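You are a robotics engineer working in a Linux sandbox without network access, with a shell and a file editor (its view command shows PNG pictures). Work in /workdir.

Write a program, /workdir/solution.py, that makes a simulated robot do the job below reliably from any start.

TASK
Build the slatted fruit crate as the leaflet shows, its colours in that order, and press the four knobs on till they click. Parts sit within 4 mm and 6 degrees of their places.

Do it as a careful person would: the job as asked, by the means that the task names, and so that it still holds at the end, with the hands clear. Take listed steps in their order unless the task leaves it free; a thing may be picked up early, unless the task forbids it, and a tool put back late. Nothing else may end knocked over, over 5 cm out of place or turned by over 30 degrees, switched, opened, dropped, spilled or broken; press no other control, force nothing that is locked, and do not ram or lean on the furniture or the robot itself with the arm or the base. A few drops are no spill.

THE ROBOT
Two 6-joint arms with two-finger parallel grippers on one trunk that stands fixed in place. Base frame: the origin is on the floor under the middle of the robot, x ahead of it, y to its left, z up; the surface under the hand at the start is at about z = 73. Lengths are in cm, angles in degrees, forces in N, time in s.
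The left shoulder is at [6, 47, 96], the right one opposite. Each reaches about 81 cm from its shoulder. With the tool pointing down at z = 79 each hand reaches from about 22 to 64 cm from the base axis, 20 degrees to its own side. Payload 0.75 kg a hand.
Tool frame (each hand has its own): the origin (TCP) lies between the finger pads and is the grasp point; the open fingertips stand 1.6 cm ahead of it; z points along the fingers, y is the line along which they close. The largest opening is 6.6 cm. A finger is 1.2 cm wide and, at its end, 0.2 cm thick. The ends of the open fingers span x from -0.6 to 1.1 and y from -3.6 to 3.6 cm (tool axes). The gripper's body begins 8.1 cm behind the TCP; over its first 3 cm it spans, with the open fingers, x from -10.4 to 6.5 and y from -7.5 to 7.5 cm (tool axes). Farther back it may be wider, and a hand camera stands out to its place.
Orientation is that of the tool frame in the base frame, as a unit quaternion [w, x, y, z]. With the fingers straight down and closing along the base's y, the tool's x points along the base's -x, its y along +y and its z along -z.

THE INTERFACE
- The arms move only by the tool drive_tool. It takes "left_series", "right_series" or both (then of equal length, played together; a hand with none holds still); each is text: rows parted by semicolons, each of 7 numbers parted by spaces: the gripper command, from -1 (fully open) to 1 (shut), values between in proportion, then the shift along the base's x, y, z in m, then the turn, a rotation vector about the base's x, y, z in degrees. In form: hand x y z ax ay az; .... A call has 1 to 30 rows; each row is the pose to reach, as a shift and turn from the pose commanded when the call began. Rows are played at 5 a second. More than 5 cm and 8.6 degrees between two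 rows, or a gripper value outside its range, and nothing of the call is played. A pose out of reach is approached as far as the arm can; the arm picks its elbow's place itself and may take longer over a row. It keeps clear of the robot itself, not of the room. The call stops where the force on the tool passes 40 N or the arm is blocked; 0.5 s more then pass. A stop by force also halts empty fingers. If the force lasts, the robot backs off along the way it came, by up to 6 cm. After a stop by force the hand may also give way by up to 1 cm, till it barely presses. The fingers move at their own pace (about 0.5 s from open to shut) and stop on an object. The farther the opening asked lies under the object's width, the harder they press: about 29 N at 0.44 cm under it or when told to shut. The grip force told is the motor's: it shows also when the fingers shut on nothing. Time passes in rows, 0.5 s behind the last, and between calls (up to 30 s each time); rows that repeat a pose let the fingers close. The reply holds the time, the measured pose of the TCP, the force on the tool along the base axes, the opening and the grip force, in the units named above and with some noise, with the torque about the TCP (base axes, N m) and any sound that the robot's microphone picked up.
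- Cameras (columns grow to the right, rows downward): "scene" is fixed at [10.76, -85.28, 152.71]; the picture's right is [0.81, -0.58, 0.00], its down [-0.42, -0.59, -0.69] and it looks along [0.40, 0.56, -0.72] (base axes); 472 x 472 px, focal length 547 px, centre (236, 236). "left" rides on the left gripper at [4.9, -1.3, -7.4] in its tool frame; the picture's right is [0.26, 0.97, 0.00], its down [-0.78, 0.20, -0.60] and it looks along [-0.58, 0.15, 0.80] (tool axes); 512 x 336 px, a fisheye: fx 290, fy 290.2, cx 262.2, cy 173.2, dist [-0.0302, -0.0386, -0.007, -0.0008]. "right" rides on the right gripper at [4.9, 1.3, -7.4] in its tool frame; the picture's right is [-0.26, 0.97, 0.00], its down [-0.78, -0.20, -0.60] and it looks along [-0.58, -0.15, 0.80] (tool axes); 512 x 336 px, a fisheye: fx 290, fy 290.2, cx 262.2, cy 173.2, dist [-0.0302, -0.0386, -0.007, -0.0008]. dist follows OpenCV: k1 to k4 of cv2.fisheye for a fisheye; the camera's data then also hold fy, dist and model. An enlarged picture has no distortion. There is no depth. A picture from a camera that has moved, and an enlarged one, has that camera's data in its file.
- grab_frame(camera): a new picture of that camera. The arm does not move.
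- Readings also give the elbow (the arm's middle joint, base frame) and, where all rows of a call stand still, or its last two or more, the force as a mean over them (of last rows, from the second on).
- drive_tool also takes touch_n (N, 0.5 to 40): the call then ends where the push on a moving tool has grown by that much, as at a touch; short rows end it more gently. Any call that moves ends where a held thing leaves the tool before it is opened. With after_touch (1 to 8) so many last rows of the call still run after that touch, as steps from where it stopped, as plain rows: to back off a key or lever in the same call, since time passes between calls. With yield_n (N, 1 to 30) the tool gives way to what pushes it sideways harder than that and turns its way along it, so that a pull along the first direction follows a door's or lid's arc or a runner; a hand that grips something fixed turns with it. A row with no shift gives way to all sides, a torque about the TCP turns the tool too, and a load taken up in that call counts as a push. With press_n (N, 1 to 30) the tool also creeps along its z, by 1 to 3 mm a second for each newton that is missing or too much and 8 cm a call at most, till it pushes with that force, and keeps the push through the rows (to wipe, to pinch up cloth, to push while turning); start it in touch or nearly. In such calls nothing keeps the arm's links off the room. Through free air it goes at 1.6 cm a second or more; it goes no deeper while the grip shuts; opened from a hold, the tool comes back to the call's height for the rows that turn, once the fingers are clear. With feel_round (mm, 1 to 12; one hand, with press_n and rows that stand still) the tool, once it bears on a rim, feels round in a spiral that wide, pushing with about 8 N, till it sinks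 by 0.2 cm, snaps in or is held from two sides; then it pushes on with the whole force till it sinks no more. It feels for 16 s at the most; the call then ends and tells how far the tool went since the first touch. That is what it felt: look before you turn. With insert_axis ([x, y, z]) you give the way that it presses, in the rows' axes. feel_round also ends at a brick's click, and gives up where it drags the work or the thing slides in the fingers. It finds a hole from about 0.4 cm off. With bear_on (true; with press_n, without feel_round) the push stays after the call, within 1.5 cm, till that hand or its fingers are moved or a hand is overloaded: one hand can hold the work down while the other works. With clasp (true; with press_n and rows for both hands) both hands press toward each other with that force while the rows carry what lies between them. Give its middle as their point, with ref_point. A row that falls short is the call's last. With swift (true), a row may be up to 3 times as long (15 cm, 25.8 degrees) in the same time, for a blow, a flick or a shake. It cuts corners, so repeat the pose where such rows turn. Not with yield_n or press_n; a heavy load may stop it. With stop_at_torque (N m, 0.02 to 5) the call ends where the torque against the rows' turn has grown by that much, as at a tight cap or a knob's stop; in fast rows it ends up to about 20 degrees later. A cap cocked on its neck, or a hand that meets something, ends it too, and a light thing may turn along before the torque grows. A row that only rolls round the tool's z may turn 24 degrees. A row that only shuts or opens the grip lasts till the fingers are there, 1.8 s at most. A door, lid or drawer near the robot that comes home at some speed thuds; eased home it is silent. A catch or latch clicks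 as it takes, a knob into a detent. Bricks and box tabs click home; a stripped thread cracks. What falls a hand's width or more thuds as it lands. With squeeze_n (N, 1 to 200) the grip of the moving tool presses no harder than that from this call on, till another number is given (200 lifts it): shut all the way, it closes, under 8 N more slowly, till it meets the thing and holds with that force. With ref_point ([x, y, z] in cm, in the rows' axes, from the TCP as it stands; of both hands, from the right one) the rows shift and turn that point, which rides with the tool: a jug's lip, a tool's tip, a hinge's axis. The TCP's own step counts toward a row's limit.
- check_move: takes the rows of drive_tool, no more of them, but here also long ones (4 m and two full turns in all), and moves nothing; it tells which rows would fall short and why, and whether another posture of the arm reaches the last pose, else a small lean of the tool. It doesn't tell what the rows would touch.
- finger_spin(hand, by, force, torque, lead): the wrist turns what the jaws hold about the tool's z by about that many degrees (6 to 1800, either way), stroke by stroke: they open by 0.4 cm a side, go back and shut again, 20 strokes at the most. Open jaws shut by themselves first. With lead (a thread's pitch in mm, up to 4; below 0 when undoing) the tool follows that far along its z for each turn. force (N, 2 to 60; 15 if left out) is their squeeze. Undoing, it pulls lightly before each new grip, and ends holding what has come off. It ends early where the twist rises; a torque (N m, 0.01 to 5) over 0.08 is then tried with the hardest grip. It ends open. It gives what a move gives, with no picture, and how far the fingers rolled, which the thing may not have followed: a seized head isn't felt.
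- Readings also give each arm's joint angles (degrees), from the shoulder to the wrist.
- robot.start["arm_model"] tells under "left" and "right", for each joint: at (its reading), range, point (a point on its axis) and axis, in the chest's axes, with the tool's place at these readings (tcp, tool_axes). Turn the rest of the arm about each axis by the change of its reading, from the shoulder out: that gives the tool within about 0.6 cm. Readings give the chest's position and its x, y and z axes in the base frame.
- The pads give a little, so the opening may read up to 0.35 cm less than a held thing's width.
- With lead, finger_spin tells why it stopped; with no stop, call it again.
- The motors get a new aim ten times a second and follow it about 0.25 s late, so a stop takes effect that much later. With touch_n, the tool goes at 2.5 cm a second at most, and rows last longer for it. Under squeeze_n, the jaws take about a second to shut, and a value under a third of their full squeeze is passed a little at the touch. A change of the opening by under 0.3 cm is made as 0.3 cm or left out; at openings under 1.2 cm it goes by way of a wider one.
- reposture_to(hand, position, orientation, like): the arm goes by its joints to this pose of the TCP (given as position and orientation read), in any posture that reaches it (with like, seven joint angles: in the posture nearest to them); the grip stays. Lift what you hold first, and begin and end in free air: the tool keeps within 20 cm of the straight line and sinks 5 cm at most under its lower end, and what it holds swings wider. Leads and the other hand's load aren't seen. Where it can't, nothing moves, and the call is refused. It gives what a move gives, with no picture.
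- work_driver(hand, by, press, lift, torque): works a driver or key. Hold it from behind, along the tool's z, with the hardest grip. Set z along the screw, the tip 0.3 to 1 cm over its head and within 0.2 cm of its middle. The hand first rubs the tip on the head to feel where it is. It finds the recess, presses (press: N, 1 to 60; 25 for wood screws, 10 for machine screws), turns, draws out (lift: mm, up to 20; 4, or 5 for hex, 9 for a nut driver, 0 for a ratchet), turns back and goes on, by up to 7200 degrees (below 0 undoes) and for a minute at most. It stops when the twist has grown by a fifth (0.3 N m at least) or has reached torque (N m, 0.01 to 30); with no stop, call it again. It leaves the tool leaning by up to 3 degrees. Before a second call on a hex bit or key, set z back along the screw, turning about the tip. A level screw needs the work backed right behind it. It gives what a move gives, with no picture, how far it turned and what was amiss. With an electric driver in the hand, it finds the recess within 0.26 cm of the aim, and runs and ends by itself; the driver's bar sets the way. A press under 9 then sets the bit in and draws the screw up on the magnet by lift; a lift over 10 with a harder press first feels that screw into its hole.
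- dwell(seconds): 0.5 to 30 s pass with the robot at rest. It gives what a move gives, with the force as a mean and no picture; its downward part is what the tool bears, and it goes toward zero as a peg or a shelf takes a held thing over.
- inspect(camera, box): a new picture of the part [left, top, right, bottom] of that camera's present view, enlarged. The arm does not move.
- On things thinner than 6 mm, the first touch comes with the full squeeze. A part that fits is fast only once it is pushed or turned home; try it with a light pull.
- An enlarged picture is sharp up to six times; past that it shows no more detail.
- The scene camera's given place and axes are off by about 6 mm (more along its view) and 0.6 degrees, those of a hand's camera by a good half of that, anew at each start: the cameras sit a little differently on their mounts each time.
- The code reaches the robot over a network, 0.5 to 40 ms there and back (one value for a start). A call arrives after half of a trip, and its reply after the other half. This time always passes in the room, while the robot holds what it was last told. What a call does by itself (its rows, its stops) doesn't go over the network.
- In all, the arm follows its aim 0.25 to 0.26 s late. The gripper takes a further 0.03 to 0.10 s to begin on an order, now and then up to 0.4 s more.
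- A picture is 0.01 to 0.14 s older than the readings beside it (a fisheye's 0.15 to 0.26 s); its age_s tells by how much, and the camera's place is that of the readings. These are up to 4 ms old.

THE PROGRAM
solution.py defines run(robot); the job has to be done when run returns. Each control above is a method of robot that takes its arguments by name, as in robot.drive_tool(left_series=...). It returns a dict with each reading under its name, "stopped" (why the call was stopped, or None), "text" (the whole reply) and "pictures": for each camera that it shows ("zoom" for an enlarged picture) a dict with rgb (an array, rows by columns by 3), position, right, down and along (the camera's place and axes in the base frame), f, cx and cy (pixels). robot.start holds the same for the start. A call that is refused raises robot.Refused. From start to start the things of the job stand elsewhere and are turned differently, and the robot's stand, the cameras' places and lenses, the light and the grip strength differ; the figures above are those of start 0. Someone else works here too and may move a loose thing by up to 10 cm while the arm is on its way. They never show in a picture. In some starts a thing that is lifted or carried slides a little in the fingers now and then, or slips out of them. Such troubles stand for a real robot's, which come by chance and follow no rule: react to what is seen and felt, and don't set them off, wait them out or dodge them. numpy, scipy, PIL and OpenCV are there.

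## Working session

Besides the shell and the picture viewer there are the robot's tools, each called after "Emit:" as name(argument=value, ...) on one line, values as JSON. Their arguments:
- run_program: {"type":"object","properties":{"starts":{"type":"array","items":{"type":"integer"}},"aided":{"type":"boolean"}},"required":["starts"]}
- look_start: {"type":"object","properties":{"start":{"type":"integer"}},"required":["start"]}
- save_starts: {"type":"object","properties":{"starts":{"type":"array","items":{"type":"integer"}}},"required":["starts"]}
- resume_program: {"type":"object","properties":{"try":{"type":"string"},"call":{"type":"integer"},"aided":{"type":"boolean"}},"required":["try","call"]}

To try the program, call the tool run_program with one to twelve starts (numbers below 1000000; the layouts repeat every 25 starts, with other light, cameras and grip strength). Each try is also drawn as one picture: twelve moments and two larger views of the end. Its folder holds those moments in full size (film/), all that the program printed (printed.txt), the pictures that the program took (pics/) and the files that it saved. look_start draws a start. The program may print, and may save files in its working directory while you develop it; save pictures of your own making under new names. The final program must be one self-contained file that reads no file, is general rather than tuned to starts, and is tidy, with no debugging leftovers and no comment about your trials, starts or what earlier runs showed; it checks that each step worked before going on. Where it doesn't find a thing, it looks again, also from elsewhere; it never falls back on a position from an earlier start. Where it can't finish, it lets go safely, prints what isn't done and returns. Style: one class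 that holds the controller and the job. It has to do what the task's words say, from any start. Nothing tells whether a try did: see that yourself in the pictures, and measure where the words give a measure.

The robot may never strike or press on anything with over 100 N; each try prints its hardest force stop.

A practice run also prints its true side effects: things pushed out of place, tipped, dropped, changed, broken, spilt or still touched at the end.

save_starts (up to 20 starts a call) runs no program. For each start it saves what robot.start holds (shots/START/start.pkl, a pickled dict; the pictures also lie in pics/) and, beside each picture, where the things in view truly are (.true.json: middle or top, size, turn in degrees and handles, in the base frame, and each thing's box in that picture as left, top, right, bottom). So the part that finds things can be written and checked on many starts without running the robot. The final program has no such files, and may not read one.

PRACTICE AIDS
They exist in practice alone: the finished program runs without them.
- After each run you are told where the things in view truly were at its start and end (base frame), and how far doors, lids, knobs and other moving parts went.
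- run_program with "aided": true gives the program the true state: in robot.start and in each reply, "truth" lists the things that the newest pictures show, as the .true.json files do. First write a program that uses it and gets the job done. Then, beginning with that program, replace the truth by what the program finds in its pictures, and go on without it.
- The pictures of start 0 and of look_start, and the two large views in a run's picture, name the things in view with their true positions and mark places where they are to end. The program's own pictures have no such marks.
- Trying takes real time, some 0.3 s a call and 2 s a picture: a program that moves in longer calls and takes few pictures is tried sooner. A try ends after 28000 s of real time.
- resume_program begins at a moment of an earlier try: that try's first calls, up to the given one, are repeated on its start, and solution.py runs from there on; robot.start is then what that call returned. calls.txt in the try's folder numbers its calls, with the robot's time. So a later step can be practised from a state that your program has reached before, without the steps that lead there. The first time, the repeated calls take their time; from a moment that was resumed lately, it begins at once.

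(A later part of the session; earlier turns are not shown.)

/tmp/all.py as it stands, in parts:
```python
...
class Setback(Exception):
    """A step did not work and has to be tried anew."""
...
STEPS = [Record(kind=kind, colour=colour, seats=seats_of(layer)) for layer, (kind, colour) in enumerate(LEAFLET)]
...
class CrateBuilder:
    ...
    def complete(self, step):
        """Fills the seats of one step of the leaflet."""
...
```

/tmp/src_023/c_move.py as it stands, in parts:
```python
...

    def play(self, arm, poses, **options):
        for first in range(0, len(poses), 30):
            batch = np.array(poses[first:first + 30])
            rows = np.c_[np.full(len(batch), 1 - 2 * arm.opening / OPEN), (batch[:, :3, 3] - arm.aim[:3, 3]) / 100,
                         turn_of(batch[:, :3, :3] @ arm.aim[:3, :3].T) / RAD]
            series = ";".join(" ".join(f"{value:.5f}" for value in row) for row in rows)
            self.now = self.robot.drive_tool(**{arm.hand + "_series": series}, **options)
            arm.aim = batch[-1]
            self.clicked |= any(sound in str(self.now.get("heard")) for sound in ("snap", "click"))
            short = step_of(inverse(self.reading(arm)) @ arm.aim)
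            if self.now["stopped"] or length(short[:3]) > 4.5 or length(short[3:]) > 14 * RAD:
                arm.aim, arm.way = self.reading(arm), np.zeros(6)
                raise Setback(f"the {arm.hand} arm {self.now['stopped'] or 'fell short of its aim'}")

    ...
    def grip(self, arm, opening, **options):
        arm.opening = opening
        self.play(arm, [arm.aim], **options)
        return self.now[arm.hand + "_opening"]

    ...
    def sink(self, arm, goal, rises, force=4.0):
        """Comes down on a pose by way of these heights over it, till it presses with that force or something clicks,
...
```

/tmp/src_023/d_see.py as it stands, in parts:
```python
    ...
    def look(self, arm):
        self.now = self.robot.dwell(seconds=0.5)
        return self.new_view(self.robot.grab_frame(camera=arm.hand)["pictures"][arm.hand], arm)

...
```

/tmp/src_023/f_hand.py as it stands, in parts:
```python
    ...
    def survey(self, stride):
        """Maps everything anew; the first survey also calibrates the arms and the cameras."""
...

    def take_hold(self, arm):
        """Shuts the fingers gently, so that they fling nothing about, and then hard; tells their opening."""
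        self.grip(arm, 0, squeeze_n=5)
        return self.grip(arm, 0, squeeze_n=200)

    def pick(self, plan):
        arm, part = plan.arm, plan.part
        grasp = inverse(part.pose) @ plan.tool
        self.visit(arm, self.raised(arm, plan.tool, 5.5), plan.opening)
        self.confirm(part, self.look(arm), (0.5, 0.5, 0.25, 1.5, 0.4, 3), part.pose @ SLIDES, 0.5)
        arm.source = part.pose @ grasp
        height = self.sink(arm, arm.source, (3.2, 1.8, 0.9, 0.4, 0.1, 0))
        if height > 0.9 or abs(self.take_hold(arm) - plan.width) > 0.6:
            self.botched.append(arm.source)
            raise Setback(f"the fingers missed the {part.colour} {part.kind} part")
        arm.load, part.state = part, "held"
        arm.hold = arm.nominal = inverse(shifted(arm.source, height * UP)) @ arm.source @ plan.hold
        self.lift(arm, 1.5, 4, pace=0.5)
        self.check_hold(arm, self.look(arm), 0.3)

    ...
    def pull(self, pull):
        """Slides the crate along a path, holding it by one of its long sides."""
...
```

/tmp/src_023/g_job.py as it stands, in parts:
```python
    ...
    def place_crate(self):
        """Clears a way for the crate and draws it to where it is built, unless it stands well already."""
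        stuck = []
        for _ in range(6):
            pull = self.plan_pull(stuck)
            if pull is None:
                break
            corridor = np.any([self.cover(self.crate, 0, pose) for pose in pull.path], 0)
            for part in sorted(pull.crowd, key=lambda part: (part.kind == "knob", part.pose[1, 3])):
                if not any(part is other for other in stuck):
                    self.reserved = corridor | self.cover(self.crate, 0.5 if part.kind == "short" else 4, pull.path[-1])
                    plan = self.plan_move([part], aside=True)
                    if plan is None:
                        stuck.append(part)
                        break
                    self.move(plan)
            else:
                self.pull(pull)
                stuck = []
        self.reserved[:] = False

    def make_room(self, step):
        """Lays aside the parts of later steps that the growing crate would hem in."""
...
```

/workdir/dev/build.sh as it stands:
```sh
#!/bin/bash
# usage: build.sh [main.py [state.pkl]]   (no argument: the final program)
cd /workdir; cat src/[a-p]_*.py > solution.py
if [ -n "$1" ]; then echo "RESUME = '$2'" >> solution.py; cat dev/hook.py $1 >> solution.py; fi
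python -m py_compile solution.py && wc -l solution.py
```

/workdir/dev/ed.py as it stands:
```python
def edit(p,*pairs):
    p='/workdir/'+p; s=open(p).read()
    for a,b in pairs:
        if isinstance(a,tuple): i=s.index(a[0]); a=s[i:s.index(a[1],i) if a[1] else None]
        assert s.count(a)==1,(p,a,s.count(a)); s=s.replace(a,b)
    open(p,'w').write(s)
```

```bash
cd /workdir && python - <<'EOF'
exec(open('dev/ed.py').read())
edit('src/c_move.py',
("""    def play(self, arm, poses, **options):
""", '''    def note(self, reply):
        self.now = reply
        self.clicked |= any(sound in str(reply.get("heard")) for sound in ("snap", "click"))

    def play(self, arm, poses, **options):
'''),
("""            self.now = self.robot.drive_tool(**{arm.hand + "_series": series}, **options)
""","""            self.note(self.robot.drive_tool(**{arm.hand + "_series": series}, **options))
"""),
("""            self.clicked |= any(sound in str(self.now.get("heard")) for sound in ("snap", "click"))
""",""))
edit('src/d_see.py',("self.now = self.robot.dwell(seconds=0.5)","self.note(self.robot.dwell(seconds=0.5))"))
edit('src/f_hand.py',
(("    def take_hold(self, arm):","    def pick(self, plan):"), '''    def take_hold(self, arm, part, width):
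        """Comes down on a part and shuts the fingers, gently at first so that they fling nothing about, and a little
        higher if they rub on the table. Tells how high over the planned pose they hold it."""
        height = self.sink(arm, arm.source, (3.2, 1.8, 0.9, 0.4, 0.1, 0))
        if height < 0.9 and self.grip(arm, 0, squeeze_n=5) > width + 0.6:
            height = self.sink(arm, arm.source, [height + 0.25])
            self.grip(arm, 0)
        if height > 0.9 or abs(self.grip(arm, 0, squeeze_n=200) - width) > 0.6:
            raise Setback(f"the fingers missed the {part.colour} {part.kind} part")
        return height

'''),
(("""        height = self.sink(arm, arm.source, (3.2, 1.8, 0.9, 0.4, 0.1, 0))
        if height > 0.9 or abs(self.take_hold""","        arm.load, part.state = part"), """        try:
            height = self.take_hold(arm, part, plan.width)
        except Setback:
            self.botched.append(arm.source)
            raise
"""))
edit('src/g_job.py',
("""                self.pull(pull)
                stuck = []
""","""                self.pull(pull)
                if stuck:
                    self.survey(2)
                stuck = []
"""),
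('''"""Clears a way for the crate and draws it to where it is built, unless it stands well already."""''',
 '''"""Clears a way for the crate and draws it to where it is built, unless it stands well already. Parts that
        cannot be laid aside may get pushed along, so they are sought anew."""'''))
EOF
sed -n '/def take_hold/,/def release/p' src/f_hand.py; sed -n 1,32p src/g_job.py
```

```text
    def take_hold(self, arm, part, width):
        """Comes down on a part and shuts the fingers, gently at first so that they fling nothing about, and a little
        higher if they rub on the table. Tells how high over the planned pose they hold it."""
        height = self.sink(arm, arm.source, (3.2, 1.8, 0.9, 0.4, 0.1, 0))
        if height < 0.9 and self.grip(arm, 0, squeeze_n=5) > width + 0.6:
            height = self.sink(arm, arm.source, [height + 0.25])
            self.grip(arm, 0)
        if height > 0.9 or abs(self.grip(arm, 0, squeeze_n=200) - width) > 0.6:
            raise Setback(f"the fingers missed the {part.colour} {part.kind} part")
        return height

    def pick(self, plan):
        arm, part = plan.arm, plan.part
        grasp = inverse(part.pose) @ plan.tool
        self.visit(arm, self.raised(arm, plan.tool, 5.5), plan.opening)
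        self.confirm(part, self.look(arm), (0.5, 0.5, 0.25, 1.5, 0.4, 3), part.pose @ SLIDES, 0.5)
        arm.source = part.pose @ grasp
        try:
            height = self.take_hold(arm, part, plan.width)
        except Setback:
            self.botched.append(arm.source)
            raise
        arm.load, part.state = part, "held"
        arm.hold = arm.nominal = inverse(shifted(arm.source, height * UP)) @ arm.source @ plan.hold
        self.lift(arm, 1.5, 4, pace=0.5)
        self.check_hold(arm, self.look(arm), 0.3)

    def release(self, arm, state):

    # The job

    def place_crate(self):
        """Clears a way for the crate and draws it to where it is built, unless it stands well already. Parts that
        cannot be laid aside may get pushed along, so they are sought anew."""
        stuck = []
        for _ in range(6):
            pull = self.plan_pull(stuck)
            if pull is None:
                break
            corridor = np.any([self.cover(self.crate, 0, pose) for pose in pull.path], 0)
            for part in sorted(pull.crowd, key=lambda part: (part.kind == "knob", part.pose[1, 3])):
                if not any(part is other for other in stuck):
                    self.reserved = corridor | self.cover(self.crate, 0.5 if part.kind == "short" else 4, pull.path[-1])
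                    plan = self.plan_move([part], aside=True)
                    if plan is None:
                        stuck.append(part)
                        break
                    self.move(plan)
            else:
                self.pull(pull)
                if stuck:
                    self.survey(2)
                stuck = []
        self.reserved[:] = False

    def make_room(self, step):
        """Lays aside the parts of later steps that the growing crate would hem in."""
        self.reserved = self.cover(self.crate, 4)
        for part in self.parts:
            if part.state == "loose" and part.colour != step.colour and self.hemmed_in(part):
```

```bash
cd /workdir && cat dev/m2.py; ls runs/023_start39/state*.pkl | xargs -n1 basename | tr '\n' ' '; cat > dev/m2.py <<'EOF'
def main(m):
    m.complete(STEPS[6])
EOF
dev/build.sh dev/m2.py /workdir/runs/023_start39/state1314.pkl
```

```text
def main(m):
    start = m.crate.pose
    path = np.array([frame(about(2, s*10*RAD) @ start[:3, :3], start[:3, 3] + s*np.array([4, 6, 0])) for s in np.linspace(0, 1, 9)])
    m.pull(Record(path=path, grip=m.plan_crate_grip(path)))
    m.set_pose(m.crate, start)
    m.build()
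state0.pkl state1097.pkl state1193.pkl state1314.pkl state1361.pkl state140.pkl state1463.pkl state1497.pkl state1729.pkl state362.pkl state484.pkl state586.pkl state610.pkl state621.pkl state757.pkl state887.pkl state967.pkl 1823 solution.py
```

Emit:
resume_program(try="023_start39", call=1314)

```text
start 39: the program ran to its end; ended at 1610 s after 76 calls; force stops 0; side effects: none; picture: runs/024_start39/film.png
truly, at the start (base frame, cm): crate floor middle [55.1, -6.2, 80.5], turned -90.0 degrees; short slat middle [43.2, -22.0, 74.6], turned 1.0 degrees; short slat middle [40.1, -28.2, 74.6], turned -176.0 degrees; long blue slat middle [66.9, 26.7, 74.6], turned 108.0 degrees; long blue slat middle [32.5, 8.7, 74.2], turned -87.0 degrees; short slat middle [43.4, -33.2, 74.6], turned 1.0 degrees; short slat middle [39.7, -46.0, 74.4], turned 137.0 degrees; long yellow slat middle [54.0, 24.3, 74.6], turned -96.0 degrees; long yellow slat middle [37.5, 20.9, 74.6], turned -89.0 degrees; short slat middle [67.5, -14.7, 74.6], turned -89.0 degrees; short slat middle [63.3, -43.6, 74.6], turned 4.0 degrees; long pink slat middle [59.9, 21.3, 74.6], turned -89.0 degrees; long pink slat middle [44.0, 20.6, 74.6], turned -101.0 degrees; handle slat middle [61.4, -32.9, 76.3], turned 1.0 degrees; handle slat middle [59.9, -27.5, 76.3], turned 169.0 degrees; crate knob middle [35.8, -6.9, 75.0], turned 19.0 degrees
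truly, at the end (base frame, cm): crate floor middle [42.4, -26.8, 80.5], turned -90.0 degrees; short slat middle [42.3, -17.0, 79.5], turned 0.0 degrees; short slat middle [42.5, -36.6, 76.7], turned -180.0 degrees; long blue slat middle [35.7, -26.9, 78.1], turned -90.0 degrees; long blue slat middle [49.2, -26.7, 78.1], turned -90.0 degrees; short slat middle [42.6, -36.5, 82.3], turned 0.0 degrees; short slat middle [42.4, -16.9, 76.7], turned -180.0 degrees; long yellow slat middle [35.6, -26.8, 80.9], turned -89.0 degrees; long yellow slat middle [49.2, -26.7, 80.9], turned -90.0 degrees; short slat middle [42.4, -16.9, 82.3], turned -180.0 degrees; short slat middle [42.5, -36.6, 79.5], turned 0.0 degrees; long pink slat middle [35.6, -26.8, 83.7], turned -90.0 degrees; long pink slat middle [49.2, -26.7, 83.7], turned -90.0 degrees; handle slat middle [42.3, -17.0, 86.8], turned 0.0 degrees; handle slat middle [42.6, -36.5, 86.8], turned -180.0 degrees; crate knob middle [35.8, -6.9, 75.0], turned 19.0 degrees
built 14 [1390 t1610] real 143
```

```bash
cd /workdir && grep -A16 "\] pick" runs/024_start39/log.txt | cut -c1-130 | head -50
```

```text
[1315 t1534] pick right handle teal [ 57.76 -54.74  73.69] roll 0 z [ 0.  0. -1.] off -3.5 cost 0.4
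     lead z 80.35 err [ 0.    0.45 -0.05] [-0.64  0.6   0.58] F [-3.4  0.8  3.9]
   fit#0 handle loose q 0.79 n 83 d [-0.04  0.01 -0.15 -1.13  0.04 -0.18]
     lead z 77.90 err [-0.03 -0.01  0.2 ] [-0.25 -0.2   0.16] F [ 4.8 -1.5  4.4]
     lead z 76.50 err [-0.21  0.05 -0.16] [ 0.18  0.2  -0.27] F [-9.3  2.6  3.8]
     lead z 75.60 err [-0.15  0.04 -0.17] [ 0.08  0.18 -0.25] F [-12.6   3.2   4.7]
     lead z 75.10 err [ 0.03 -0.03  0.1 ] [0.09 0.07 0.22] F [-11.7   3.9   3.9]
     lead z 74.80 err [ 0.32 -0.05  0.24] [-0.22 -0.9   0.25] F [ 4.7 -1.3  4.4]
     lead z 74.70 err [0.14 0.   0.13] [-0.16 -0.45 -0.57] F [ 2.5 -1.4  4.9]
   sink -> 0.13
   grip 0 2.16 6.1
   grip 0 2.08 32.1
     lead z 78.73 err [-0.35 -0.63 -0.9 ] [-0.32  1.02 -0.2 ] F [-3.6  0.2 -6.4]
   fit#1 handle held q 0.81 n 57 d [-0.03  0.02  0.22 -0.87 -1.59  0.5 ]
[1329 t1549] thread [ 9.8   0.   11.15]
     lead z 94.07 err [ 1.2  -0.54  0.3 ] [-1.83 -0.76  0.04] F [13.1 11.2  2. ]
     lead z 92.37 err [-0.22  0.12 -0.03] [-0.3  -0.17 -0.46] F [12.7  9.8  0.5]
--
[1352 t1570] pick right handle teal [ 39.96 -53.14  73.69] roll 0 z [ 0.  0. -1.] off 3.5 cost 0.4
     lead z 80.35 err [0.2  0.41 1.41] [-0.15 -1.52  0.47] F [ 3.8 -0.3  4.4]
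   fit#8 handle loose q 0.86 n 83 d [ 0.02 -0.02 -0.1  -0.16 -0.03  0.11]
     lead z 77.95 err [-0.17  0.05 -0.12] [-0.06  0.36 -0.01] F [2.3 0.8 5.1]
     lead z 76.55 err [-0.08 -0.02 -0.03] [ 0.15  0.17 -0.13] F [1.6 0.1 4.3]
     lead z 75.65 err [ 0.11 -0.03  0.02] [ 0.05 -0.52 -0.11] F [ 3.9 -0.6  4. ]
     lead z 75.15 err [-0.09  0.05 -0.07] [-0.22 -0.04 -0.09] F [-3.4 -0.1  4.3]
     lead z 74.85 err [-0.17  0.06  0.05] [0.01 0.24 0.16] F [-4.3  1.9  5.7]
     lead z 74.75 err [-0.17  0.08  0.02] [0.15 0.31 0.42] F [-13.1   3.3  10.9]
   sink -> 0.02
   grip 0 4.52 3.1
     lead z 75.02 err [-0.14  0.08 -0.18] [ 0.12  0.2  -0.81] F [ 3.   0.9 -6.9]
   sink -> 0.09
   grip 0 2.16 7.5
   grip 0 2.08 32.7
     lead z 78.87 err [-0.19 -0.14 -0.06] [-0.27  0.32  0.52] F [ 0.3  0.4 -8.2]
   fit#9 handle held q 0.54 n 44 d [-0.28 -0.05 -0.07  0.81 -0.41  0.85]
```

```bash
cd /workdir && dev/build.sh && awk 'length>120{print FILENAME": "FNR}' solution.py; grep -n "open(\|pickle\|print(\|truth\|import " solution.py; grep -n "#" solution.py; python - <<'EOF'
import ast,re
s=open('/workdir/solution.py').read(); t=ast.parse(s)
names=[n.name for n in ast.walk(t) if isinstance(n,(ast.FunctionDef,ast.ClassDef))]
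print([n for n in names if len(re.findall(r'\b'+n+r'\b',s))<2])
consts=set(re.findall(r'\b[A-Z][A-Z_]{2,}\b',s)); print([c for c in consts if len(re.findall(r'\b'+c+r'\b',s))<2 and 'cv2.'+c not in s])
print(re.findall(r'\n\n\n    \S.*',s), re.findall(r'[^\n]\n    def .*',s)[:0])
EOF
rm -rf /tmp/src_025; cp -r src /tmp/src_025; cp solution.py /tmp/solution_025.py
```

```text
1738 solution.py
6:import itertools
7:from types import SimpleNamespace as Record
9:import cv2
10:import numpy as np
11:from scipy.optimize import least_squares
12:from scipy.spatial import ConvexHull
13:from scipy.spatial.distance import pdist
14:from scipy.spatial.transform import Rotation
850:    def footprint(centre, yaw, half, cells=GRID):
859:            body, wider = (self.footprint(0, yaw, size, cells) for size in (half, half + rim))
869:        return self.footprint(centre, yaw_of(pose), np.ptp(flat, axis=0) / 2 + margin) > 0.5
881:        top = np.maximum(shares["table"], self.footprint(centre, yaw, MAT_HALF + 0.5))
1732:            print(f"Not done: these parts are not on the crate: {', '.join(missing)}; {trouble}.")
1734:            print(f"Not sure: {self.silent_knobs} of the knobs were pressed hard but not heard to click.")
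25:# How far from its hole a slat is held while it is threaded: there the hand's camera sees hole and post.
27:# The cost from which on a grasp is too slanted or too shallow to be trusted.
31:# For each joint: the range in use, the stretch at its ends that is shunned, and the slack that friction leaves.
38:# Hue, its half width (degrees) and least saturation in the plane of log(R/G) and log(B/G).
41:# Where the hands look from: x, y, z, then yaw, pitch and roll in degrees. From its first viewpoint an arm hides
42:# little from a scene camera on its own side.
343:    # Arms
425:    # Motion
520:    # Cameras
692:    # Fitting shapes to pictures
829:    # The map of the table
1031:    # Planning
1333:    # Surveying
1405:    # Handling
1493:    # Building
1618:    # The job
['run', '__init__']
[]
[] []
```

Emit:
run_program(starts=[50,52,56,57,58,59,60,38,41,42,43,47])

```text
start 50: the program ran to its end; ended at 1238 s after 1192 calls; force stops 0; side effects: none; picture: runs/025_start50/film.png
truly, at the start (base frame, cm): crate floor middle [57.1, -20.6, 80.5], turned -96.0 degrees; short slat middle [37.8, -34.2, 74.6], turned -2.0 degrees; short slat middle [35.2, -28.5, 74.6], turned -15.0 degrees; long blue slat middle [62.3, 7.9, 74.6], turned -92.0 degrees; long blue slat middle [45.5, 8.5, 74.6], turned -92.0 degrees; short slat middle [37.4, -45.4, 74.6], turned -2.0 degrees; short slat middle [37.2, -51.0, 74.6], turned -2.0 degrees; long yellow slat middle [51.1, 8.3, 74.6], turned -92.0 degrees; long yellow slat middle [34.3, 8.9, 74.6], turned -92.0 degrees; short slat middle [55.8, -34.9, 74.6], turned -2.0 degrees; short slat middle [47.8, -39.6, 74.6], turned 2.0 degrees; long pink slat middle [56.7, 8.1, 74.6], turned -92.0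 degrees; long pink slat middle [39.9, 8.7, 74.6], turned -92.0 degrees; handle slat middle [62.5, -52.2, 76.3], turned -138.0 degrees; handle slat middle [51.5, -56.4, 76.3], turned -81.0 degrees; crate knob middle [25.9, -12.0, 74.2], turned 142.0 degrees
truly, at the end (base frame, cm): crate floor middle [39.6, -24.5, 80.5], turned -97.0 degrees; short slat middle [38.4, -34.2, 76.7], turned 173.0 degrees; short slat middle [40.7, -14.8, 79.5], turned -7.0 degrees; long blue slat middle [32.8, -23.7, 78.1], turned -97.0 degrees; long blue slat middle [46.3, -25.3, 78.1], turned -97.0 degrees; short slat middle [40.8, -14.8, 82.3], turned -6.0 degrees; short slat middle [38.3, -34.3, 82.3], turned -7.0 degrees; long yellow slat middle [32.9, -23.7, 80.9], turned -97.0 degrees; long yellow slat middle [46.3, -25.4, 80.9], turned -97.0 degrees; short slat middle [38.4, -34.3, 79.5], turned -7.0 degrees; short slat middle [40.7, -14.7, 76.7], turned -7.0 degrees; long pink slat middle [32.7, -23.8, 83.7], turned -97.0 degrees; long pink slat middle [46.3, -25.4, 83.7], turned 84.0 degrees; handle slat middle [38.4, -34.2, 86.8], turned 173.0 degrees; handle slat middle [40.7, -14.8, 86.8], turned 173.0 degrees; crate knob middle [47.5, -15.6, 87.0], turned -160.0 degrees

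start 52: the program ran to its end; ended at 1245 s after 1199 calls; force stops 0; side effects: none; picture: runs/025_start52/film.png
truly, at the start (base frame, cm): crate floor middle [46.7, -15.0, 80.5], turned -90.0 degrees; short slat middle [33.3, -31.8, 74.6], turned 0.0 degrees; short slat middle [33.3, -37.4, 74.6], turned 0.0 degrees; long blue slat middle [56.2, 11.3, 74.6], turned -90.0 degrees; long blue slat middle [39.4, 11.2, 74.6], turned -90.0 degrees; short slat middle [33.3, -43.0, 74.6], turned 0.0 degrees; short slat middle [33.3, -48.6, 74.6], turned 0.0 degrees; long yellow slat middle [43.8, 19.1, 74.6], turned -94.0 degrees; long yellow slat middle [28.2, 11.2, 74.6], turned -90.0 degrees; short slat middle [35.1, -56.2, 73.7], turned -5.0 degrees; short slat middle [63.2, -14.2, 73.7], turned 88.0 degrees; long pink slat middle [50.6, 11.2, 74.6], turned -90.0 degrees; long pink slat middle [33.8, 11.2, 74.6], turned -90.0 degrees; handle slat middle [51.3, -42.9, 76.3], turned 0.0 degrees; handle slat middle [55.2, -51.5, 76.3], turned 148.0 degrees; crate knob middle [36.1, -25.2, 75.0], turned 162.0 degrees
truly, at the end (base frame, cm): crate floor middle [38.8, -23.1, 80.5], turned -92.0 degrees; short slat middle [39.1, -13.3, 76.7], turned -2.0 degrees; short slat middle [38.5, -32.9, 76.7], turned -2.0 degrees; long blue slat middle [32.1, -22.8, 78.1], turned -92.0 degrees; long blue slat middle [45.5, -23.4, 78.1], turned -92.0 degrees; short slat middle [39.2, -13.3, 79.5], turned 178.0 degrees; short slat middle [38.4, -32.9, 79.5], turned -2.0 degrees; long yellow slat middle [32.0, -22.9, 80.9], turned -92.0 degrees; long yellow slat middle [45.5, -23.4, 80.9], turned -92.0 degrees; short slat middle [38.4, -32.9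, 82.3], turned 178.0 degrees; short slat middle [39.2, -13.4, 82.3], turned -2.0 degrees; long pink slat middle [31.9, -22.8, 83.7], turned -92.0 degrees; long pink slat middle [45.5, -23.3, 83.7], turned -92.0 degrees; handle slat middle [39.2, -13.3, 86.8], turned -2.0 degrees; handle slat middle [38.4, -32.8, 86.8], turned 178.0 degrees; crate knob middle [31.6, -32.7, 87.0], turned 78.0 degrees

start 56: the program ran to its end; ended at 1278 s after 1236 calls; force stops 0; side effects: none; picture: runs/025_start56/film.png
truly, at the start (base frame, cm): crate floor middle [50.0, -9.7, 80.5], turned 177.0 degrees; short slat middle [32.9, -25.6, 74.6], turned 0.0 degrees; short slat middle [33.0, -31.2, 74.6], turned 0.0 degrees; long blue slat middle [59.2, 18.7, 74.6], turned -78.0 degrees; long blue slat middle [39.1, 17.4, 74.6], turned -90.0 degrees; short slat middle [33.0, -36.8, 74.6], turned 0.0 degrees; short slat middle [33.0, -42.4, 74.6], turned 0.0 degrees; long yellow slat middle [44.7, 17.4, 74.6], turned -90.0 degrees; long yellow slat middle [27.9, 17.4, 74.6], turned -90.0 degrees; short slat middle [50.9, -25.6, 74.6], turned 0.0 degrees; short slat middle [51.0, -31.2, 74.6], turned 0.0 degrees; long pink slat middle [50.3, 17.4, 74.6], turned -90.0 degrees; long pink slat middle [33.5, 17.4, 74.6], turned -90.0 degrees; handle slat middle [51.0, -36.8, 76.3], turned 0.0 degrees; handle slat middle [47.3, -49.7, 76.0], turned 161.0 degrees; crate knob middle [31.5, 2.6, 75.0], turned -23.0 degrees
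truly, at the end (base frame, cm): crate floor middle [36.2, -17.8, 80.5], turned 177.0 degrees; short slat middle [46.0, -18.2, 79.5], turned 87.0 degrees; short slat middle [45.9, -18.2, 76.7], turned -93.0 degrees; long blue slat middle [35.9, -24.6, 78.1], turned 178.0 degrees; long blue slat middle [36.4, -11.1, 78.1], turned -2.0 degrees; short slat middle [45.9, -18.3, 82.3], turned -93.0 degrees; short slat middle [26.4, -17.4, 82.3], turned 88.0 degrees; long yellow slat middle [35.8, -24.6, 80.9], turned 178.0 degrees; long yellow slat middle [36.5, -11.0, 80.9], turned 177.0 degrees; short slat middle [26.4, -17.4, 79.5], turned 87.0 degrees; short slat middle [26.4, -17.4, 76.7], turned -93.0 degrees; long pink slat middle [35.9, -24.6, 83.7], turned 177.0 degrees; long pink slat middle [36.4, -11.0, 83.7], turned 178.0 degrees; handle slat middle [26.4, -17.4, 86.8], turned 88.0 degrees; handle slat middle [45.9, -18.2, 86.8], turned -93.0 degrees; crate knob middle [26.7, -10.6, 87.0], turned -6.0 degrees

start 57: the program ran to its end; ended at 1451 s after 1345 calls; force stops 0; side effects: none; picture: runs/025_start57/film.png
truly, at the start (base frame, cm): crate floor middle [52.7, -20.0, 80.5], turned -104.0 degrees; short slat middle [42.5, -37.0, 74.6], turned 0.0 degrees; short slat middle [39.0, -42.6, 74.6], turned -177.0 degrees; long blue slat middle [65.5, 6.0, 74.6], turned -90.0 degrees; long blue slat middle [48.7, 6.0, 74.6], turned -90.0 degrees; short slat middle [42.5, -48.2, 74.6], turned 0.0 degrees; short slat middle [41.6, -59.5, 74.6], turned -87.0 degrees; long yellow slat middle [54.3, 6.0, 74.6], turned -90.0 degrees; long yellow slat middle [37.5, 6.0, 74.6], turned -90.0 degrees; short slat middle [69.3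, -35.9, 74.6], turned -81.0 degrees; short slat middle [57.9, -60.6, 74.3], turned 13.0 degrees; long pink slat middle [59.9, 6.0, 74.6], turned -90.0 degrees; long pink slat middle [42.6, 15.9, 74.6], turned 91.0 degrees; handle slat middle [60.5, -48.2, 76.3], turned 0.0 degrees; handle slat middle [60.5, -53.8, 76.3], turned 0.0 degrees; crate knob middle [35.7, -20.1, 75.0], turned -164.0 degrees
truly, at the end (base frame, cm): crate floor middle [44.0, -26.9, 80.5], turned -93.0 degrees; short slat middle [44.4, -17.1, 76.7], turned -2.0 degrees; short slat middle [43.5, -36.7, 79.5], turned -3.0 degrees; long blue slat middle [50.7, -27.1, 78.1], turned -93.0 degrees; long blue slat middle [37.2, -26.6, 78.1], turned -92.0 degrees; short slat middle [43.5, -36.6, 76.7], turned -2.0 degrees; short slat middle [44.4, -17.0, 79.5], turned -3.0 degrees; long yellow slat middle [37.2, -26.6, 80.9], turned -92.0 degrees; long yellow slat middle [50.7, -27.2, 80.9], turned -93.0 degrees; short slat middle [43.5, -36.7, 82.3], turned 177.0 degrees; short slat middle [44.4, -17.1, 82.3], turned -3.0 degrees; long pink slat middle [37.2, -26.5, 83.7], turned -93.0 degrees; long pink slat middle [50.8, -27.1, 83.7], turned 87.0 degrees; handle slat middle [44.4, -17.1, 86.8], turned -3.0 degrees; handle slat middle [43.5, -36.7, 86.8], turned -2.0 degrees; crate knob middle [37.6, -16.8, 87.0], turned -174.0 degrees

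start 58: the program ran to its end; ended at 1885 s after 1680 calls; force stops 0; side effects: none; picture: runs/025_start58/film.png
truly, at the start (base frame, cm): crate floor middle [60.2, -6.0, 80.5], turned 7.0 degrees; short slat middle [43.5, -24.9, 74.6], turned -1.0 degrees; short slat middle [43.2, -29.0, 74.6], turned -2.0 degrees; long blue slat middle [67.5, 18.9, 74.6], turned -92.0 degrees; long blue slat middle [51.0, 29.4, 74.6], turned 94.0 degrees; short slat middle [38.9, -35.0, 74.6], turned 8.0 degrees; short slat middle [42.9, -40.2, 74.6], turned -2.0 degrees; long yellow slat middle [56.3, 19.2, 74.6], turned -92.0 degrees; long yellow slat middle [39.5, 19.7, 74.6], turned -92.0 degrees; short slat middle [64.8, -21.8, 74.6], turned 157.0 degrees; short slat middle [61.2, -29.5, 74.6], turned -2.0 degrees; long pink slat middle [61.9, 19.1, 74.6], turned -92.0 degrees; long pink slat middle [45.1, 19.5, 74.6], turned -92.0 degrees; handle slat middle [54.6, -45.1, 76.3], turned -8.0 degrees; handle slat middle [60.9, -40.7, 76.3], turned -2.0 degrees; crate knob middle [35.5, 15.0, 75.0], turned 93.0 degrees
truly, at the end (base frame, cm): crate floor middle [45.7, -25.6, 80.5], turned -4.0 degrees; short slat middle [55.4, -26.2, 82.3], turned 86.0 degrees; short slat middle [35.9, -24.9, 82.3], turned -94.0 degrees; long blue slat middle [46.1, -18.8, 78.1], turned 176.0 degrees; long blue slat middle [45.2, -32.3, 78.1], turned -4.0 degrees; short slat middle [35.9, -24.9, 79.5], turned 86.0 degrees; short slat middle [35.9, -24.9, 76.7], turned -94.0 degrees; long yellow slat middle [46.1, -18.9, 80.9], turned 176.0 degrees; long yellow slat middle [45.2, -32.3, 80.9], turned 176.0 degrees; short slat middle [55.4, -26.2, 76.7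], turned -94.0 degrees; short slat middle [55.4, -26.3, 79.5], turned 86.0 degrees; long pink slat middle [46.2, -18.8, 83.7], turned 176.0 degrees; long pink slat middle [45.2, -32.3, 83.7], turned 176.0 degrees; handle slat middle [35.9, -25.0, 86.8], turned -94.0 degrees; handle slat middle [55.4, -26.2, 86.8], turned -94.0 degrees; crate knob middle [55.9, -19.4, 87.0], turned -119.0 degrees

start 59: the program ran to its end; ended at 1269 s after 1237 calls; force stops 0; side effects: none; picture: runs/025_start59/film.png
truly, at the start (base frame, cm): crate floor middle [52.2, -13.6, 80.5], turned -89.0 degrees; short slat middle [39.7, -28.6, 74.6], turned 6.0 degrees; short slat middle [38.9, -36.1, 74.6], turned 1.0 degrees; long blue slat middle [61.1, 20.3, 74.6], turned -82.0 degrees; long blue slat middle [44.6, 12.5, 74.6], turned -89.0 degrees; short slat middle [39.0, -41.7, 74.6], turned 1.0 degrees; short slat middle [38.1, -50.5, 74.6], turned 174.0 degrees; long yellow slat middle [51.1, 16.1, 74.6], turned -89.0 degrees; long yellow slat middle [33.4, 12.4, 74.6], turned -89.0 degrees; short slat middle [63.3, -15.3, 74.6], turned 89.0 degrees; short slat middle [64.6, -54.2, 74.1], turned 2.0 degrees; long pink slat middle [55.8, 12.7, 74.6], turned -89.0 degrees; long pink slat middle [40.2, 6.7, 74.6], turned 94.0 degrees; handle slat middle [63.2, -42.0, 76.3], turned 5.0 degrees; handle slat middle [57.0, -47.1, 76.3], turned 1.0 degrees; crate knob middle [39.8, -15.2, 75.0], turned 53.0 degrees
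truly, at the end (base frame, cm): crate floor middle [38.6, -21.5, 80.5], turned -86.0 degrees; short slat middle [37.9, -11.7, 76.7], turned -176.0 degrees; short slat middle [37.9, -11.8, 79.5], turned 4.0 degrees; long blue slat middle [45.4, -21.0, 78.1], turned 94.0 degrees; long blue slat middle [31.9, -22.0, 78.1], turned -86.0 degrees; short slat middle [39.5, -31.2, 76.7], turned 4.0 degrees; short slat middle [39.5, -31.2, 79.5], turned -176.0 degrees; long yellow slat middle [31.9, -21.9, 80.9], turned 94.0 degrees; long yellow slat middle [45.4, -21.0, 80.9], turned -86.0 degrees; short slat middle [39.5, -31.3, 82.3], turned 4.0 degrees; short slat middle [37.9, -11.7, 82.3], turned 5.0 degrees; long pink slat middle [31.8, -22.1, 83.7], turned 94.0 degrees; long pink slat middle [45.4, -20.9, 83.7], turned 94.0 degrees; handle slat middle [39.4, -31.2, 86.8], turned 4.0 degrees; handle slat middle [38.0, -11.7, 86.8], turned 4.0 degrees; crate knob middle [46.2, -30.7, 87.0], turned 3.0 degrees

start 60: the program ran to its end; ended at 1563 s after 1412 calls; force stops 0; side effects: none; picture: runs/025_start60/film.png
truly, at the start (base frame, cm): crate floor middle [51.0, -18.3, 80.5], turned -90.0 degrees; short slat middle [37.5, -35.1, 74.6], turned 0.0 degrees; short slat middle [37.4, -40.7, 74.6], turned 0.0 degrees; long blue slat middle [61.6, 4.9, 74.6], turned -103.0 degrees; long blue slat middle [43.7, 7.9, 74.6], turned -90.0 degrees; short slat middle [40.7, -57.2, 74.6], turned -58.0 degrees; short slat middle [29.1, -58.6, 74.5], turned -74.0 degrees; long yellow slat middle [49.3, 7.9, 74.6], turned -90.0 degrees; long yellow slat middle [32.5, 7.9, 74.6], turned -90.0 degrees; short slat middle [55.5, -35.2, 74.6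], turned 0.0 degrees; short slat middle [58.1, -57.2, 74.6], turned 12.0 degrees; long pink slat middle [54.9, 7.9, 74.6], turned -90.0 degrees; long pink slat middle [38.1, 7.9, 74.6], turned -90.0 degrees; handle slat middle [55.4, -46.4, 76.3], turned 0.0 degrees; handle slat middle [55.4, -52.0, 76.3], turned 0.0 degrees; crate knob middle [50.2, -39.7, 75.0], turned 24.0 degrees
truly, at the end (base frame, cm): crate floor middle [36.7, -20.4, 80.5], turned -89.0 degrees; short slat middle [36.9, -30.1, 76.7], turned 1.0 degrees; short slat middle [36.7, -10.6, 82.3], turned 1.0 degrees; long blue slat middle [30.0, -20.4, 78.1], turned -89.0 degrees; long blue slat middle [43.5, -20.4, 78.1], turned 91.0 degrees; short slat middle [36.9, -30.2, 79.5], turned 1.0 degrees; short slat middle [36.8, -30.2, 82.3], turned -180.0 degrees; long yellow slat middle [29.9, -20.4, 80.9], turned -89.0 degrees; long yellow slat middle [43.5, -20.2, 80.9], turned -89.0 degrees; short slat middle [36.7, -10.5, 76.7], turned -179.0 degrees; short slat middle [36.7, -10.6, 79.5], turned 1.0 degrees; long pink slat middle [29.9, -20.4, 83.7], turned -89.0 degrees; long pink slat middle [43.5, -20.2, 83.7], turned -89.0 degrees; handle slat middle [36.8, -30.1, 86.8], turned 1.0 degrees; handle slat middle [36.6, -10.6, 86.8], turned 1.0 degrees; crate knob middle [29.8, -10.6, 87.0], turned -22.0 degrees

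start 38: the program ran to its end; ended at 1506 s after 1392 calls; force stops 0; side effects: none; picture: runs/025_start38/film.png
truly, at the start (base frame, cm): crate floor middle [51.6, -10.9, 80.5], turned -2.0 degrees; short slat middle [31.4, -48.2, 74.6], turned 175.0 degrees; short slat middle [22.4, -10.7, 74.3], turned -98.0 degrees; long blue slat middle [55.2, 20.4, 74.6], turned 91.0 degrees; long blue slat middle [38.7, 16.0, 74.6], turned -90.0 degrees; short slat middle [32.5, -38.2, 74.6], turned 0.0 degrees; short slat middle [32.5, -43.8, 74.6], turned 0.0 degrees; long yellow slat middle [45.0, 11.5, 74.6], turned -96.0 degrees; long yellow slat middle [27.5, 16.0, 74.6], turned -90.0 degrees; short slat middle [50.5, -27.0, 74.6], turned 0.0 degrees; short slat middle [50.3, -31.3, 74.6], turned -1.0 degrees; long pink slat middle [49.9, 16.0, 74.6], turned -90.0 degrees; long pink slat middle [33.1, 16.0, 74.6], turned -90.0 degrees; handle slat middle [50.5, -38.2, 76.3], turned 0.0 degrees; handle slat middle [54.3, -47.1, 76.3], turned 171.0 degrees; crate knob middle [53.5, 1.0, 75.0], turned 70.0 degrees
truly, at the end (base frame, cm): crate floor middle [36.4, -18.5, 80.5], turned 1.0 degrees; short slat middle [26.5, -18.8, 82.3], turned -89.0 degrees; short slat middle [46.1, -18.2, 79.5], turned 91.0 degrees; long blue slat middle [36.5, -25.3, 78.1], turned -178.0 degrees; long blue slat middle [36.2, -11.7, 78.1], turned -178.0 degrees; short slat middle [26.6, -18.6, 79.5], turned -88.0 degrees; short slat middle [46.1, -18.1, 82.3], turned 91.0 degrees; long yellow slat middle [36.5, -25.2, 80.9], turned -179.0 degrees; long yellow slat middle [36.1, -11.6, 80.9], turned -179.0 degrees; short slat middle [46.2, -18.2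, 76.7], turned -89.0 degrees; short slat middle [26.6, -18.7, 76.7], turned -88.0 degrees; long pink slat middle [36.6, -25.2, 83.7], turned -179.0 degrees; long pink slat middle [36.1, -11.6, 83.7], turned -178.0 degrees; handle slat middle [26.5, -18.6, 86.8], turned 91.0 degrees; handle slat middle [46.1, -18.1, 86.8], turned -89.0 degrees; crate knob middle [26.7, -25.5, 87.0], turned 141.0 degrees

start 41: the program ran to its end; ended at 1573 s after 1405 calls; force stops 0; side effects: none; picture: runs/025_start41/film.png
truly, at the start (base frame, cm): crate floor middle [50.9, -18.1, 80.5], turned 91.0 degrees; short slat middle [33.1, -33.2, 74.6], turned -1.0 degrees; short slat middle [33.0, -38.8, 74.6], turned -1.0 degrees; long blue slat middle [58.4, 8.9, 74.6], turned 83.0 degrees; long blue slat middle [40.2, 14.4, 74.6], turned 94.0 degrees; short slat middle [32.9, -44.4, 74.6], turned -1.0 degrees; short slat middle [30.5, -54.0, 74.6], turned -52.0 degrees; long yellow slat middle [45.5, 9.6, 74.6], turned -91.0 degrees; long yellow slat middle [25.8, 1.1, 74.6], turned 83.0 degrees; short slat middle [53.4, -43.6, 74.6], turned -6.0 degrees; short slat middle [51.0, -39.1, 74.6], turned -1.0 degrees; long pink slat middle [51.1, 9.5, 74.6], turned -91.0 degrees; long pink slat middle [34.3, 9.8, 74.6], turned -91.0 degrees; handle slat middle [49.9, -55.0, 76.3], turned 176.0 degrees; handle slat middle [50.8, -50.3, 76.3], turned -1.0 degrees; crate knob middle [36.4, -16.0, 75.0], turned 175.0 degrees
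truly, at the end (base frame, cm): crate floor middle [39.7, -25.5, 80.5], turned 93.0 degrees; short slat middle [40.1, -35.3, 76.7], turned 3.0 degrees; short slat middle [39.2, -15.8, 76.7], turned -177.0 degrees; long blue slat middle [46.5, -25.3, 78.1], turned 93.0 degrees; long blue slat middle [33.0, -25.8, 78.1], turned 93.0 degrees; short slat middle [39.3, -15.7, 79.5], turned -177.0 degrees; short slat middle [40.2, -35.2, 79.5], turned -177.0 degrees; long yellow slat middle [46.5, -25.2, 80.9], turned -87.0 degrees; long yellow slat middle [33.0, -25.8, 80.9], turned 92.0 degrees; short slat middle [40.1, -35.3, 82.3], turned 3.0 degrees; short slat middle [39.4, -15.7, 82.3], turned -177.0 degrees; long pink slat middle [32.9, -25.9, 83.7], turned -87.0 degrees; long pink slat middle [46.5, -25.3, 83.7], turned -87.0 degrees; handle slat middle [40.1, -35.3, 86.8], turned -177.0 degrees; handle slat middle [39.2, -15.8, 86.8], turned 3.0 degrees; crate knob middle [33.4, -35.6, 87.0], turned 160.0 degrees

start 42: the program ran to its end; ended at 1565 s after 1460 calls; force stops 0; side effects: none; picture: runs/025_start42/film.png
truly, at the start (base frame, cm): crate floor middle [51.4, -11.9, 80.5], turned -167.0 degrees; short slat middle [39.2, -55.5, 74.4], turned -160.0 degrees; short slat middle [34.8, -36.5, 74.6], turned 23.0 degrees; long blue slat middle [64.0, 18.4, 74.6], turned -61.0 degrees; long blue slat middle [43.0, 20.3, 74.6], turned 86.0 degrees; short slat middle [37.3, -43.3, 74.6], turned 0.0 degrees; short slat middle [37.2, -48.9, 74.6], turned 0.0 degrees; long yellow slat middle [49.3, 10.9, 74.6], turned -90.0 degrees; long yellow slat middle [32.5, 10.9, 74.6], turned -90.0 degrees; short slat middle [55.3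, -32.2, 74.6], turned 0.0 degrees; short slat middle [37.0, -28.1, 74.6], turned 11.0 degrees; long pink slat middle [54.9, 10.8, 74.6], turned -90.0 degrees; long pink slat middle [38.1, 10.9, 74.6], turned -90.0 degrees; handle slat middle [55.3, -43.4, 76.3], turned 0.0 degrees; handle slat middle [59.1, -55.6, 76.1], turned -24.0 degrees; crate knob middle [36.0, -13.0, 75.0], turned 171.0 degrees
truly, at the end (base frame, cm): crate floor middle [43.7, -20.1, 80.5], turned -164.0 degrees; short slat middle [53.1, -17.5, 82.3], turned -74.0 degrees; short slat middle [53.1, -17.5, 76.7], turned 106.0 degrees; long blue slat middle [45.5, -26.6, 78.1], turned -164.0 degrees; long blue slat middle [41.8, -13.6, 78.1], turned 16.0 degrees; short slat middle [53.0, -17.5, 79.5], turned 106.0 degrees; short slat middle [34.2, -22.7, 82.3], turned 106.0 degrees; long yellow slat middle [41.7, -13.6, 80.9], turned -164.0 degrees; long yellow slat middle [45.5, -26.7, 80.9], turned -164.0 degrees; short slat middle [34.2, -22.8, 76.7], turned -74.0 degrees; short slat middle [34.2, -22.8, 79.5], turned 106.0 degrees; long pink slat middle [45.6, -26.7, 83.7], turned -164.0 degrees; long pink slat middle [41.8, -13.7, 83.7], turned -164.0 degrees; handle slat middle [34.2, -22.7, 86.8], turned -74.0 degrees; handle slat middle [53.1, -17.4, 86.8], turned 106.0 degrees; crate knob middle [36.1, -29.3, 87.0], turned 26.0 degrees

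start 43: the program ran to its end; ended at 1415 s after 1315 calls; force stops 0; side effects: none; picture: runs/025_start43/film.png
truly, at the start (base frame, cm): crate floor middle [51.4, -30.4, 80.5], turned -6.0 degrees; short slat middle [32.5, -42.0, 74.6], turned 0.0 degrees; short slat middle [32.5, -47.6, 74.6], turned 0.0 degrees; long blue slat middle [57.0, 2.8, 74.6], turned 73.0 degrees; long blue slat middle [37.8, 2.0, 74.6], turned 88.0 degrees; short slat middle [25.6, -63.3, 74.6], turned -126.0 degrees; short slat middle [36.5, -64.6, 74.6], turned 112.0 degrees; long yellow slat middle [44.3, 1.0, 74.6], turned -90.0 degrees; long yellow slat middle [27.5, 1.0, 74.6], turned -90.0 degrees; short slat middle [50.5, -42.0, 74.6], turned 0.0 degrees; short slat middle [50.5, -47.6, 74.6], turned 0.0 degrees; long pink slat middle [49.9, 1.0, 74.6], turned -90.0 degrees; long pink slat middle [32.4, -0.7, 74.6], turned 83.0 degrees; handle slat middle [54.3, -52.2, 76.3], turned 175.0 degrees; handle slat middle [50.7, -61.3, 76.3], turned 30.0 degrees; crate knob middle [33.8, -21.5, 75.0], turned 82.0 degrees
truly, at the end (base frame, cm): crate floor middle [44.1, -28.9, 80.5], turned -4.0 degrees; short slat middle [34.3, -28.2, 76.7], turned 86.0 degrees; short slat middle [34.4, -28.1, 82.3], turned 86.0 degrees; long blue slat middle [43.6, -35.6, 78.1], turned -4.0 degrees; long blue slat middle [44.6, -22.1, 78.1], turned -4.0 degrees; short slat middle [53.8, -29.5, 79.5], turned 86.0 degrees; short slat middle [34.3, -28.2, 79.5], turned -94.0 degrees; long yellow slat middle [44.6, -22.1, 80.9], turned 176.0 degrees; long yellow slat middle [43.6, -35.6, 80.9], turned 176.0 degrees; short slat middle [53.9, -29.5, 76.7],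 turned 86.0 degrees; short slat middle [53.9, -29.6, 82.3], turned 86.0 degrees; long pink slat middle [43.7, -35.6, 83.7], turned 176.0 degrees; long pink slat middle [44.6, -22.0, 83.7], turned -4.0 degrees; handle slat middle [53.8, -29.6, 86.8], turned -94.0 degrees; handle slat middle [34.4, -28.1, 86.8], turned -94.0 degrees; crate knob middle [53.4, -36.3, 87.0], turned 43.0 degrees

start 47: the program ran to its end; ended at 1285 s after 1238 calls; force stops 0; side effects: none; picture: runs/025_start47/film.png
truly, at the start (base frame, cm): crate floor middle [56.5, -27.3, 80.5], turned -81.0 degrees; short slat middle [38.4, -42.2, 74.6], turned 1.0 degrees; short slat middle [38.5, -47.8, 74.6], turned 1.0 degrees; long blue slat middle [62.9, -2.1, 74.6], turned 107.0 degrees; long blue slat middle [44.0, 0.8, 74.6], turned -89.0 degrees; short slat middle [38.6, -53.4, 74.6], turned 1.0 degrees; short slat middle [38.0, -65.7, 74.3], turned -167.0 degrees; long yellow slat middle [49.6, 0.9, 74.6], turned -89.0 degrees; long yellow slat middle [31.4, 1.4, 74.6], turned -105.0 degrees; short slat middle [56.4, -42.0, 74.6], turned 1.0 degrees; short slat middle [59.5, -47.6, 74.6], turned 168.0 degrees; long pink slat middle [55.2, 1.0, 74.6], turned -89.0 degrees; long pink slat middle [38.4, 0.8, 74.6], turned -89.0 degrees; handle slat middle [56.6, -53.2, 76.3], turned 1.0 degrees; handle slat middle [56.7, -58.8, 76.3], turned 1.0 degrees; crate knob middle [39.2, -18.1, 75.0], turned 137.0 degrees
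truly, at the end (base frame, cm): crate floor middle [42.7, -26.9, 80.5], turned -83.0 degrees; short slat middle [41.5, -17.2, 76.7], turned 7.0 degrees; short slat middle [41.4, -17.3, 79.5], turned 7.0 degrees; long blue slat middle [35.9, -27.8, 78.1], turned 97.0 degrees; long blue slat middle [49.4, -26.1, 78.1], turned 97.0 degrees; short slat middle [43.9, -36.7, 79.5], turned 7.0 degrees; short slat middle [43.9, -36.7, 82.3], turned -172.0 degrees; long yellow slat middle [35.9, -27.9, 80.9], turned -83.0 degrees; long yellow slat middle [49.4, -26.1, 80.9], turned -83.0 degrees; short slat middle [41.5, -17.3, 82.3], turned 7.0 degrees; short slat middle [43.9, -36.6, 76.7], turned -173.0 degrees; long pink slat middle [35.9, -27.9, 83.7], turned -83.0 degrees; long pink slat middle [49.4, -26.2, 83.7], turned -83.0 degrees; handle slat middle [41.5, -17.2, 86.8], turned 7.0 degrees; handle slat middle [43.9, -36.6, 86.8], turned 7.0 degrees; crate knob middle [37.1, -37.5, 87.0], turned -107.0 degrees
```

```bash
cd /workdir && cmp solution.py /tmp/solution_025.py && ls runs/025_start50 runs/025_start50/film && for s in 50 52 56 57 58 59 60 38 41 42 43 47; do echo "$s printed: $(cat runs/025_start$s/printed.txt | wc -c)"; done; python -c "
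from PIL import Image
print(Image.open('/workdir/runs/025_start50/film.png').size)
import glob
for f in sorted(glob.glob('/workdir/runs/025_start50/film/*')): print(f, Image.open(f).size if f.endswith(('png','jpg')) else '')"; cat dev/fin.py | head -30
```

```text
runs/025_start50:
calls.txt
film
film.png
pics
printed.txt
solution.py

runs/025_start50/film:
00_0s.png
01_42s.png
02_78s.png
03_154s.png
04_215s.png
05_307s.png
06_432s.png
07_590s.png
08_770s.png
09_946s.png
10_1106s.png
11_1238s.png
50 printed: 0
52 printed: 0
56 printed: 0
57 printed: 0
58 printed: 0
59 printed: 0
60 printed: 0
38 printed: 0
41 printed: 0
42 printed: 0
43 printed: 0
47 printed: 0
(1280, 1000)
/workdir/runs/025_start50/film/00_0s.png (640, 400)
/workdir/runs/025_start50/film/01_42s.png (640, 400)
/workdir/runs/025_start50/film/02_78s.png (640, 400)
/workdir/runs/025_start50/film/03_154s.png (640, 400)
/workdir/runs/025_start50/film/04_215s.png (640, 400)
/workdir/runs/025_start50/film/05_307s.png (640, 400)
/workdir/runs/025_start50/film/06_432s.png (640, 400)
/workdir/runs/025_start50/film/07_590s.png (640, 400)
/workdir/runs/025_start50/film/08_770s.png (640, 400)
/workdir/runs/025_start50/film/09_946s.png (640, 400)
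/workdir/runs/025_start50/film/10_1106s.png (640, 400)
/workdir/runs/025_start50/film/11_1238s.png (640, 400)
exec(open('/workdir/dev/off.py').read())
A={'right':[],'left':[]}
for s in (0,2,3,5,6,8,9,11):
    m,views,st=load(s)
    for arm in (m.right,m.left):
        r=m.find_fingertips([v for v in views if v.arm is arm])@arm.mount[:3,:3].T
        p=arm.mount[:3,3]+r*((1.6-arm.mount[2,3])/r[:,2:]); A[arm.hand].append(np.r_[p[:,:2].ravel(),p[1,1]-p[0,1]])
for h in A: print(np.array(A[h]),np.mean(A[h],0))
```

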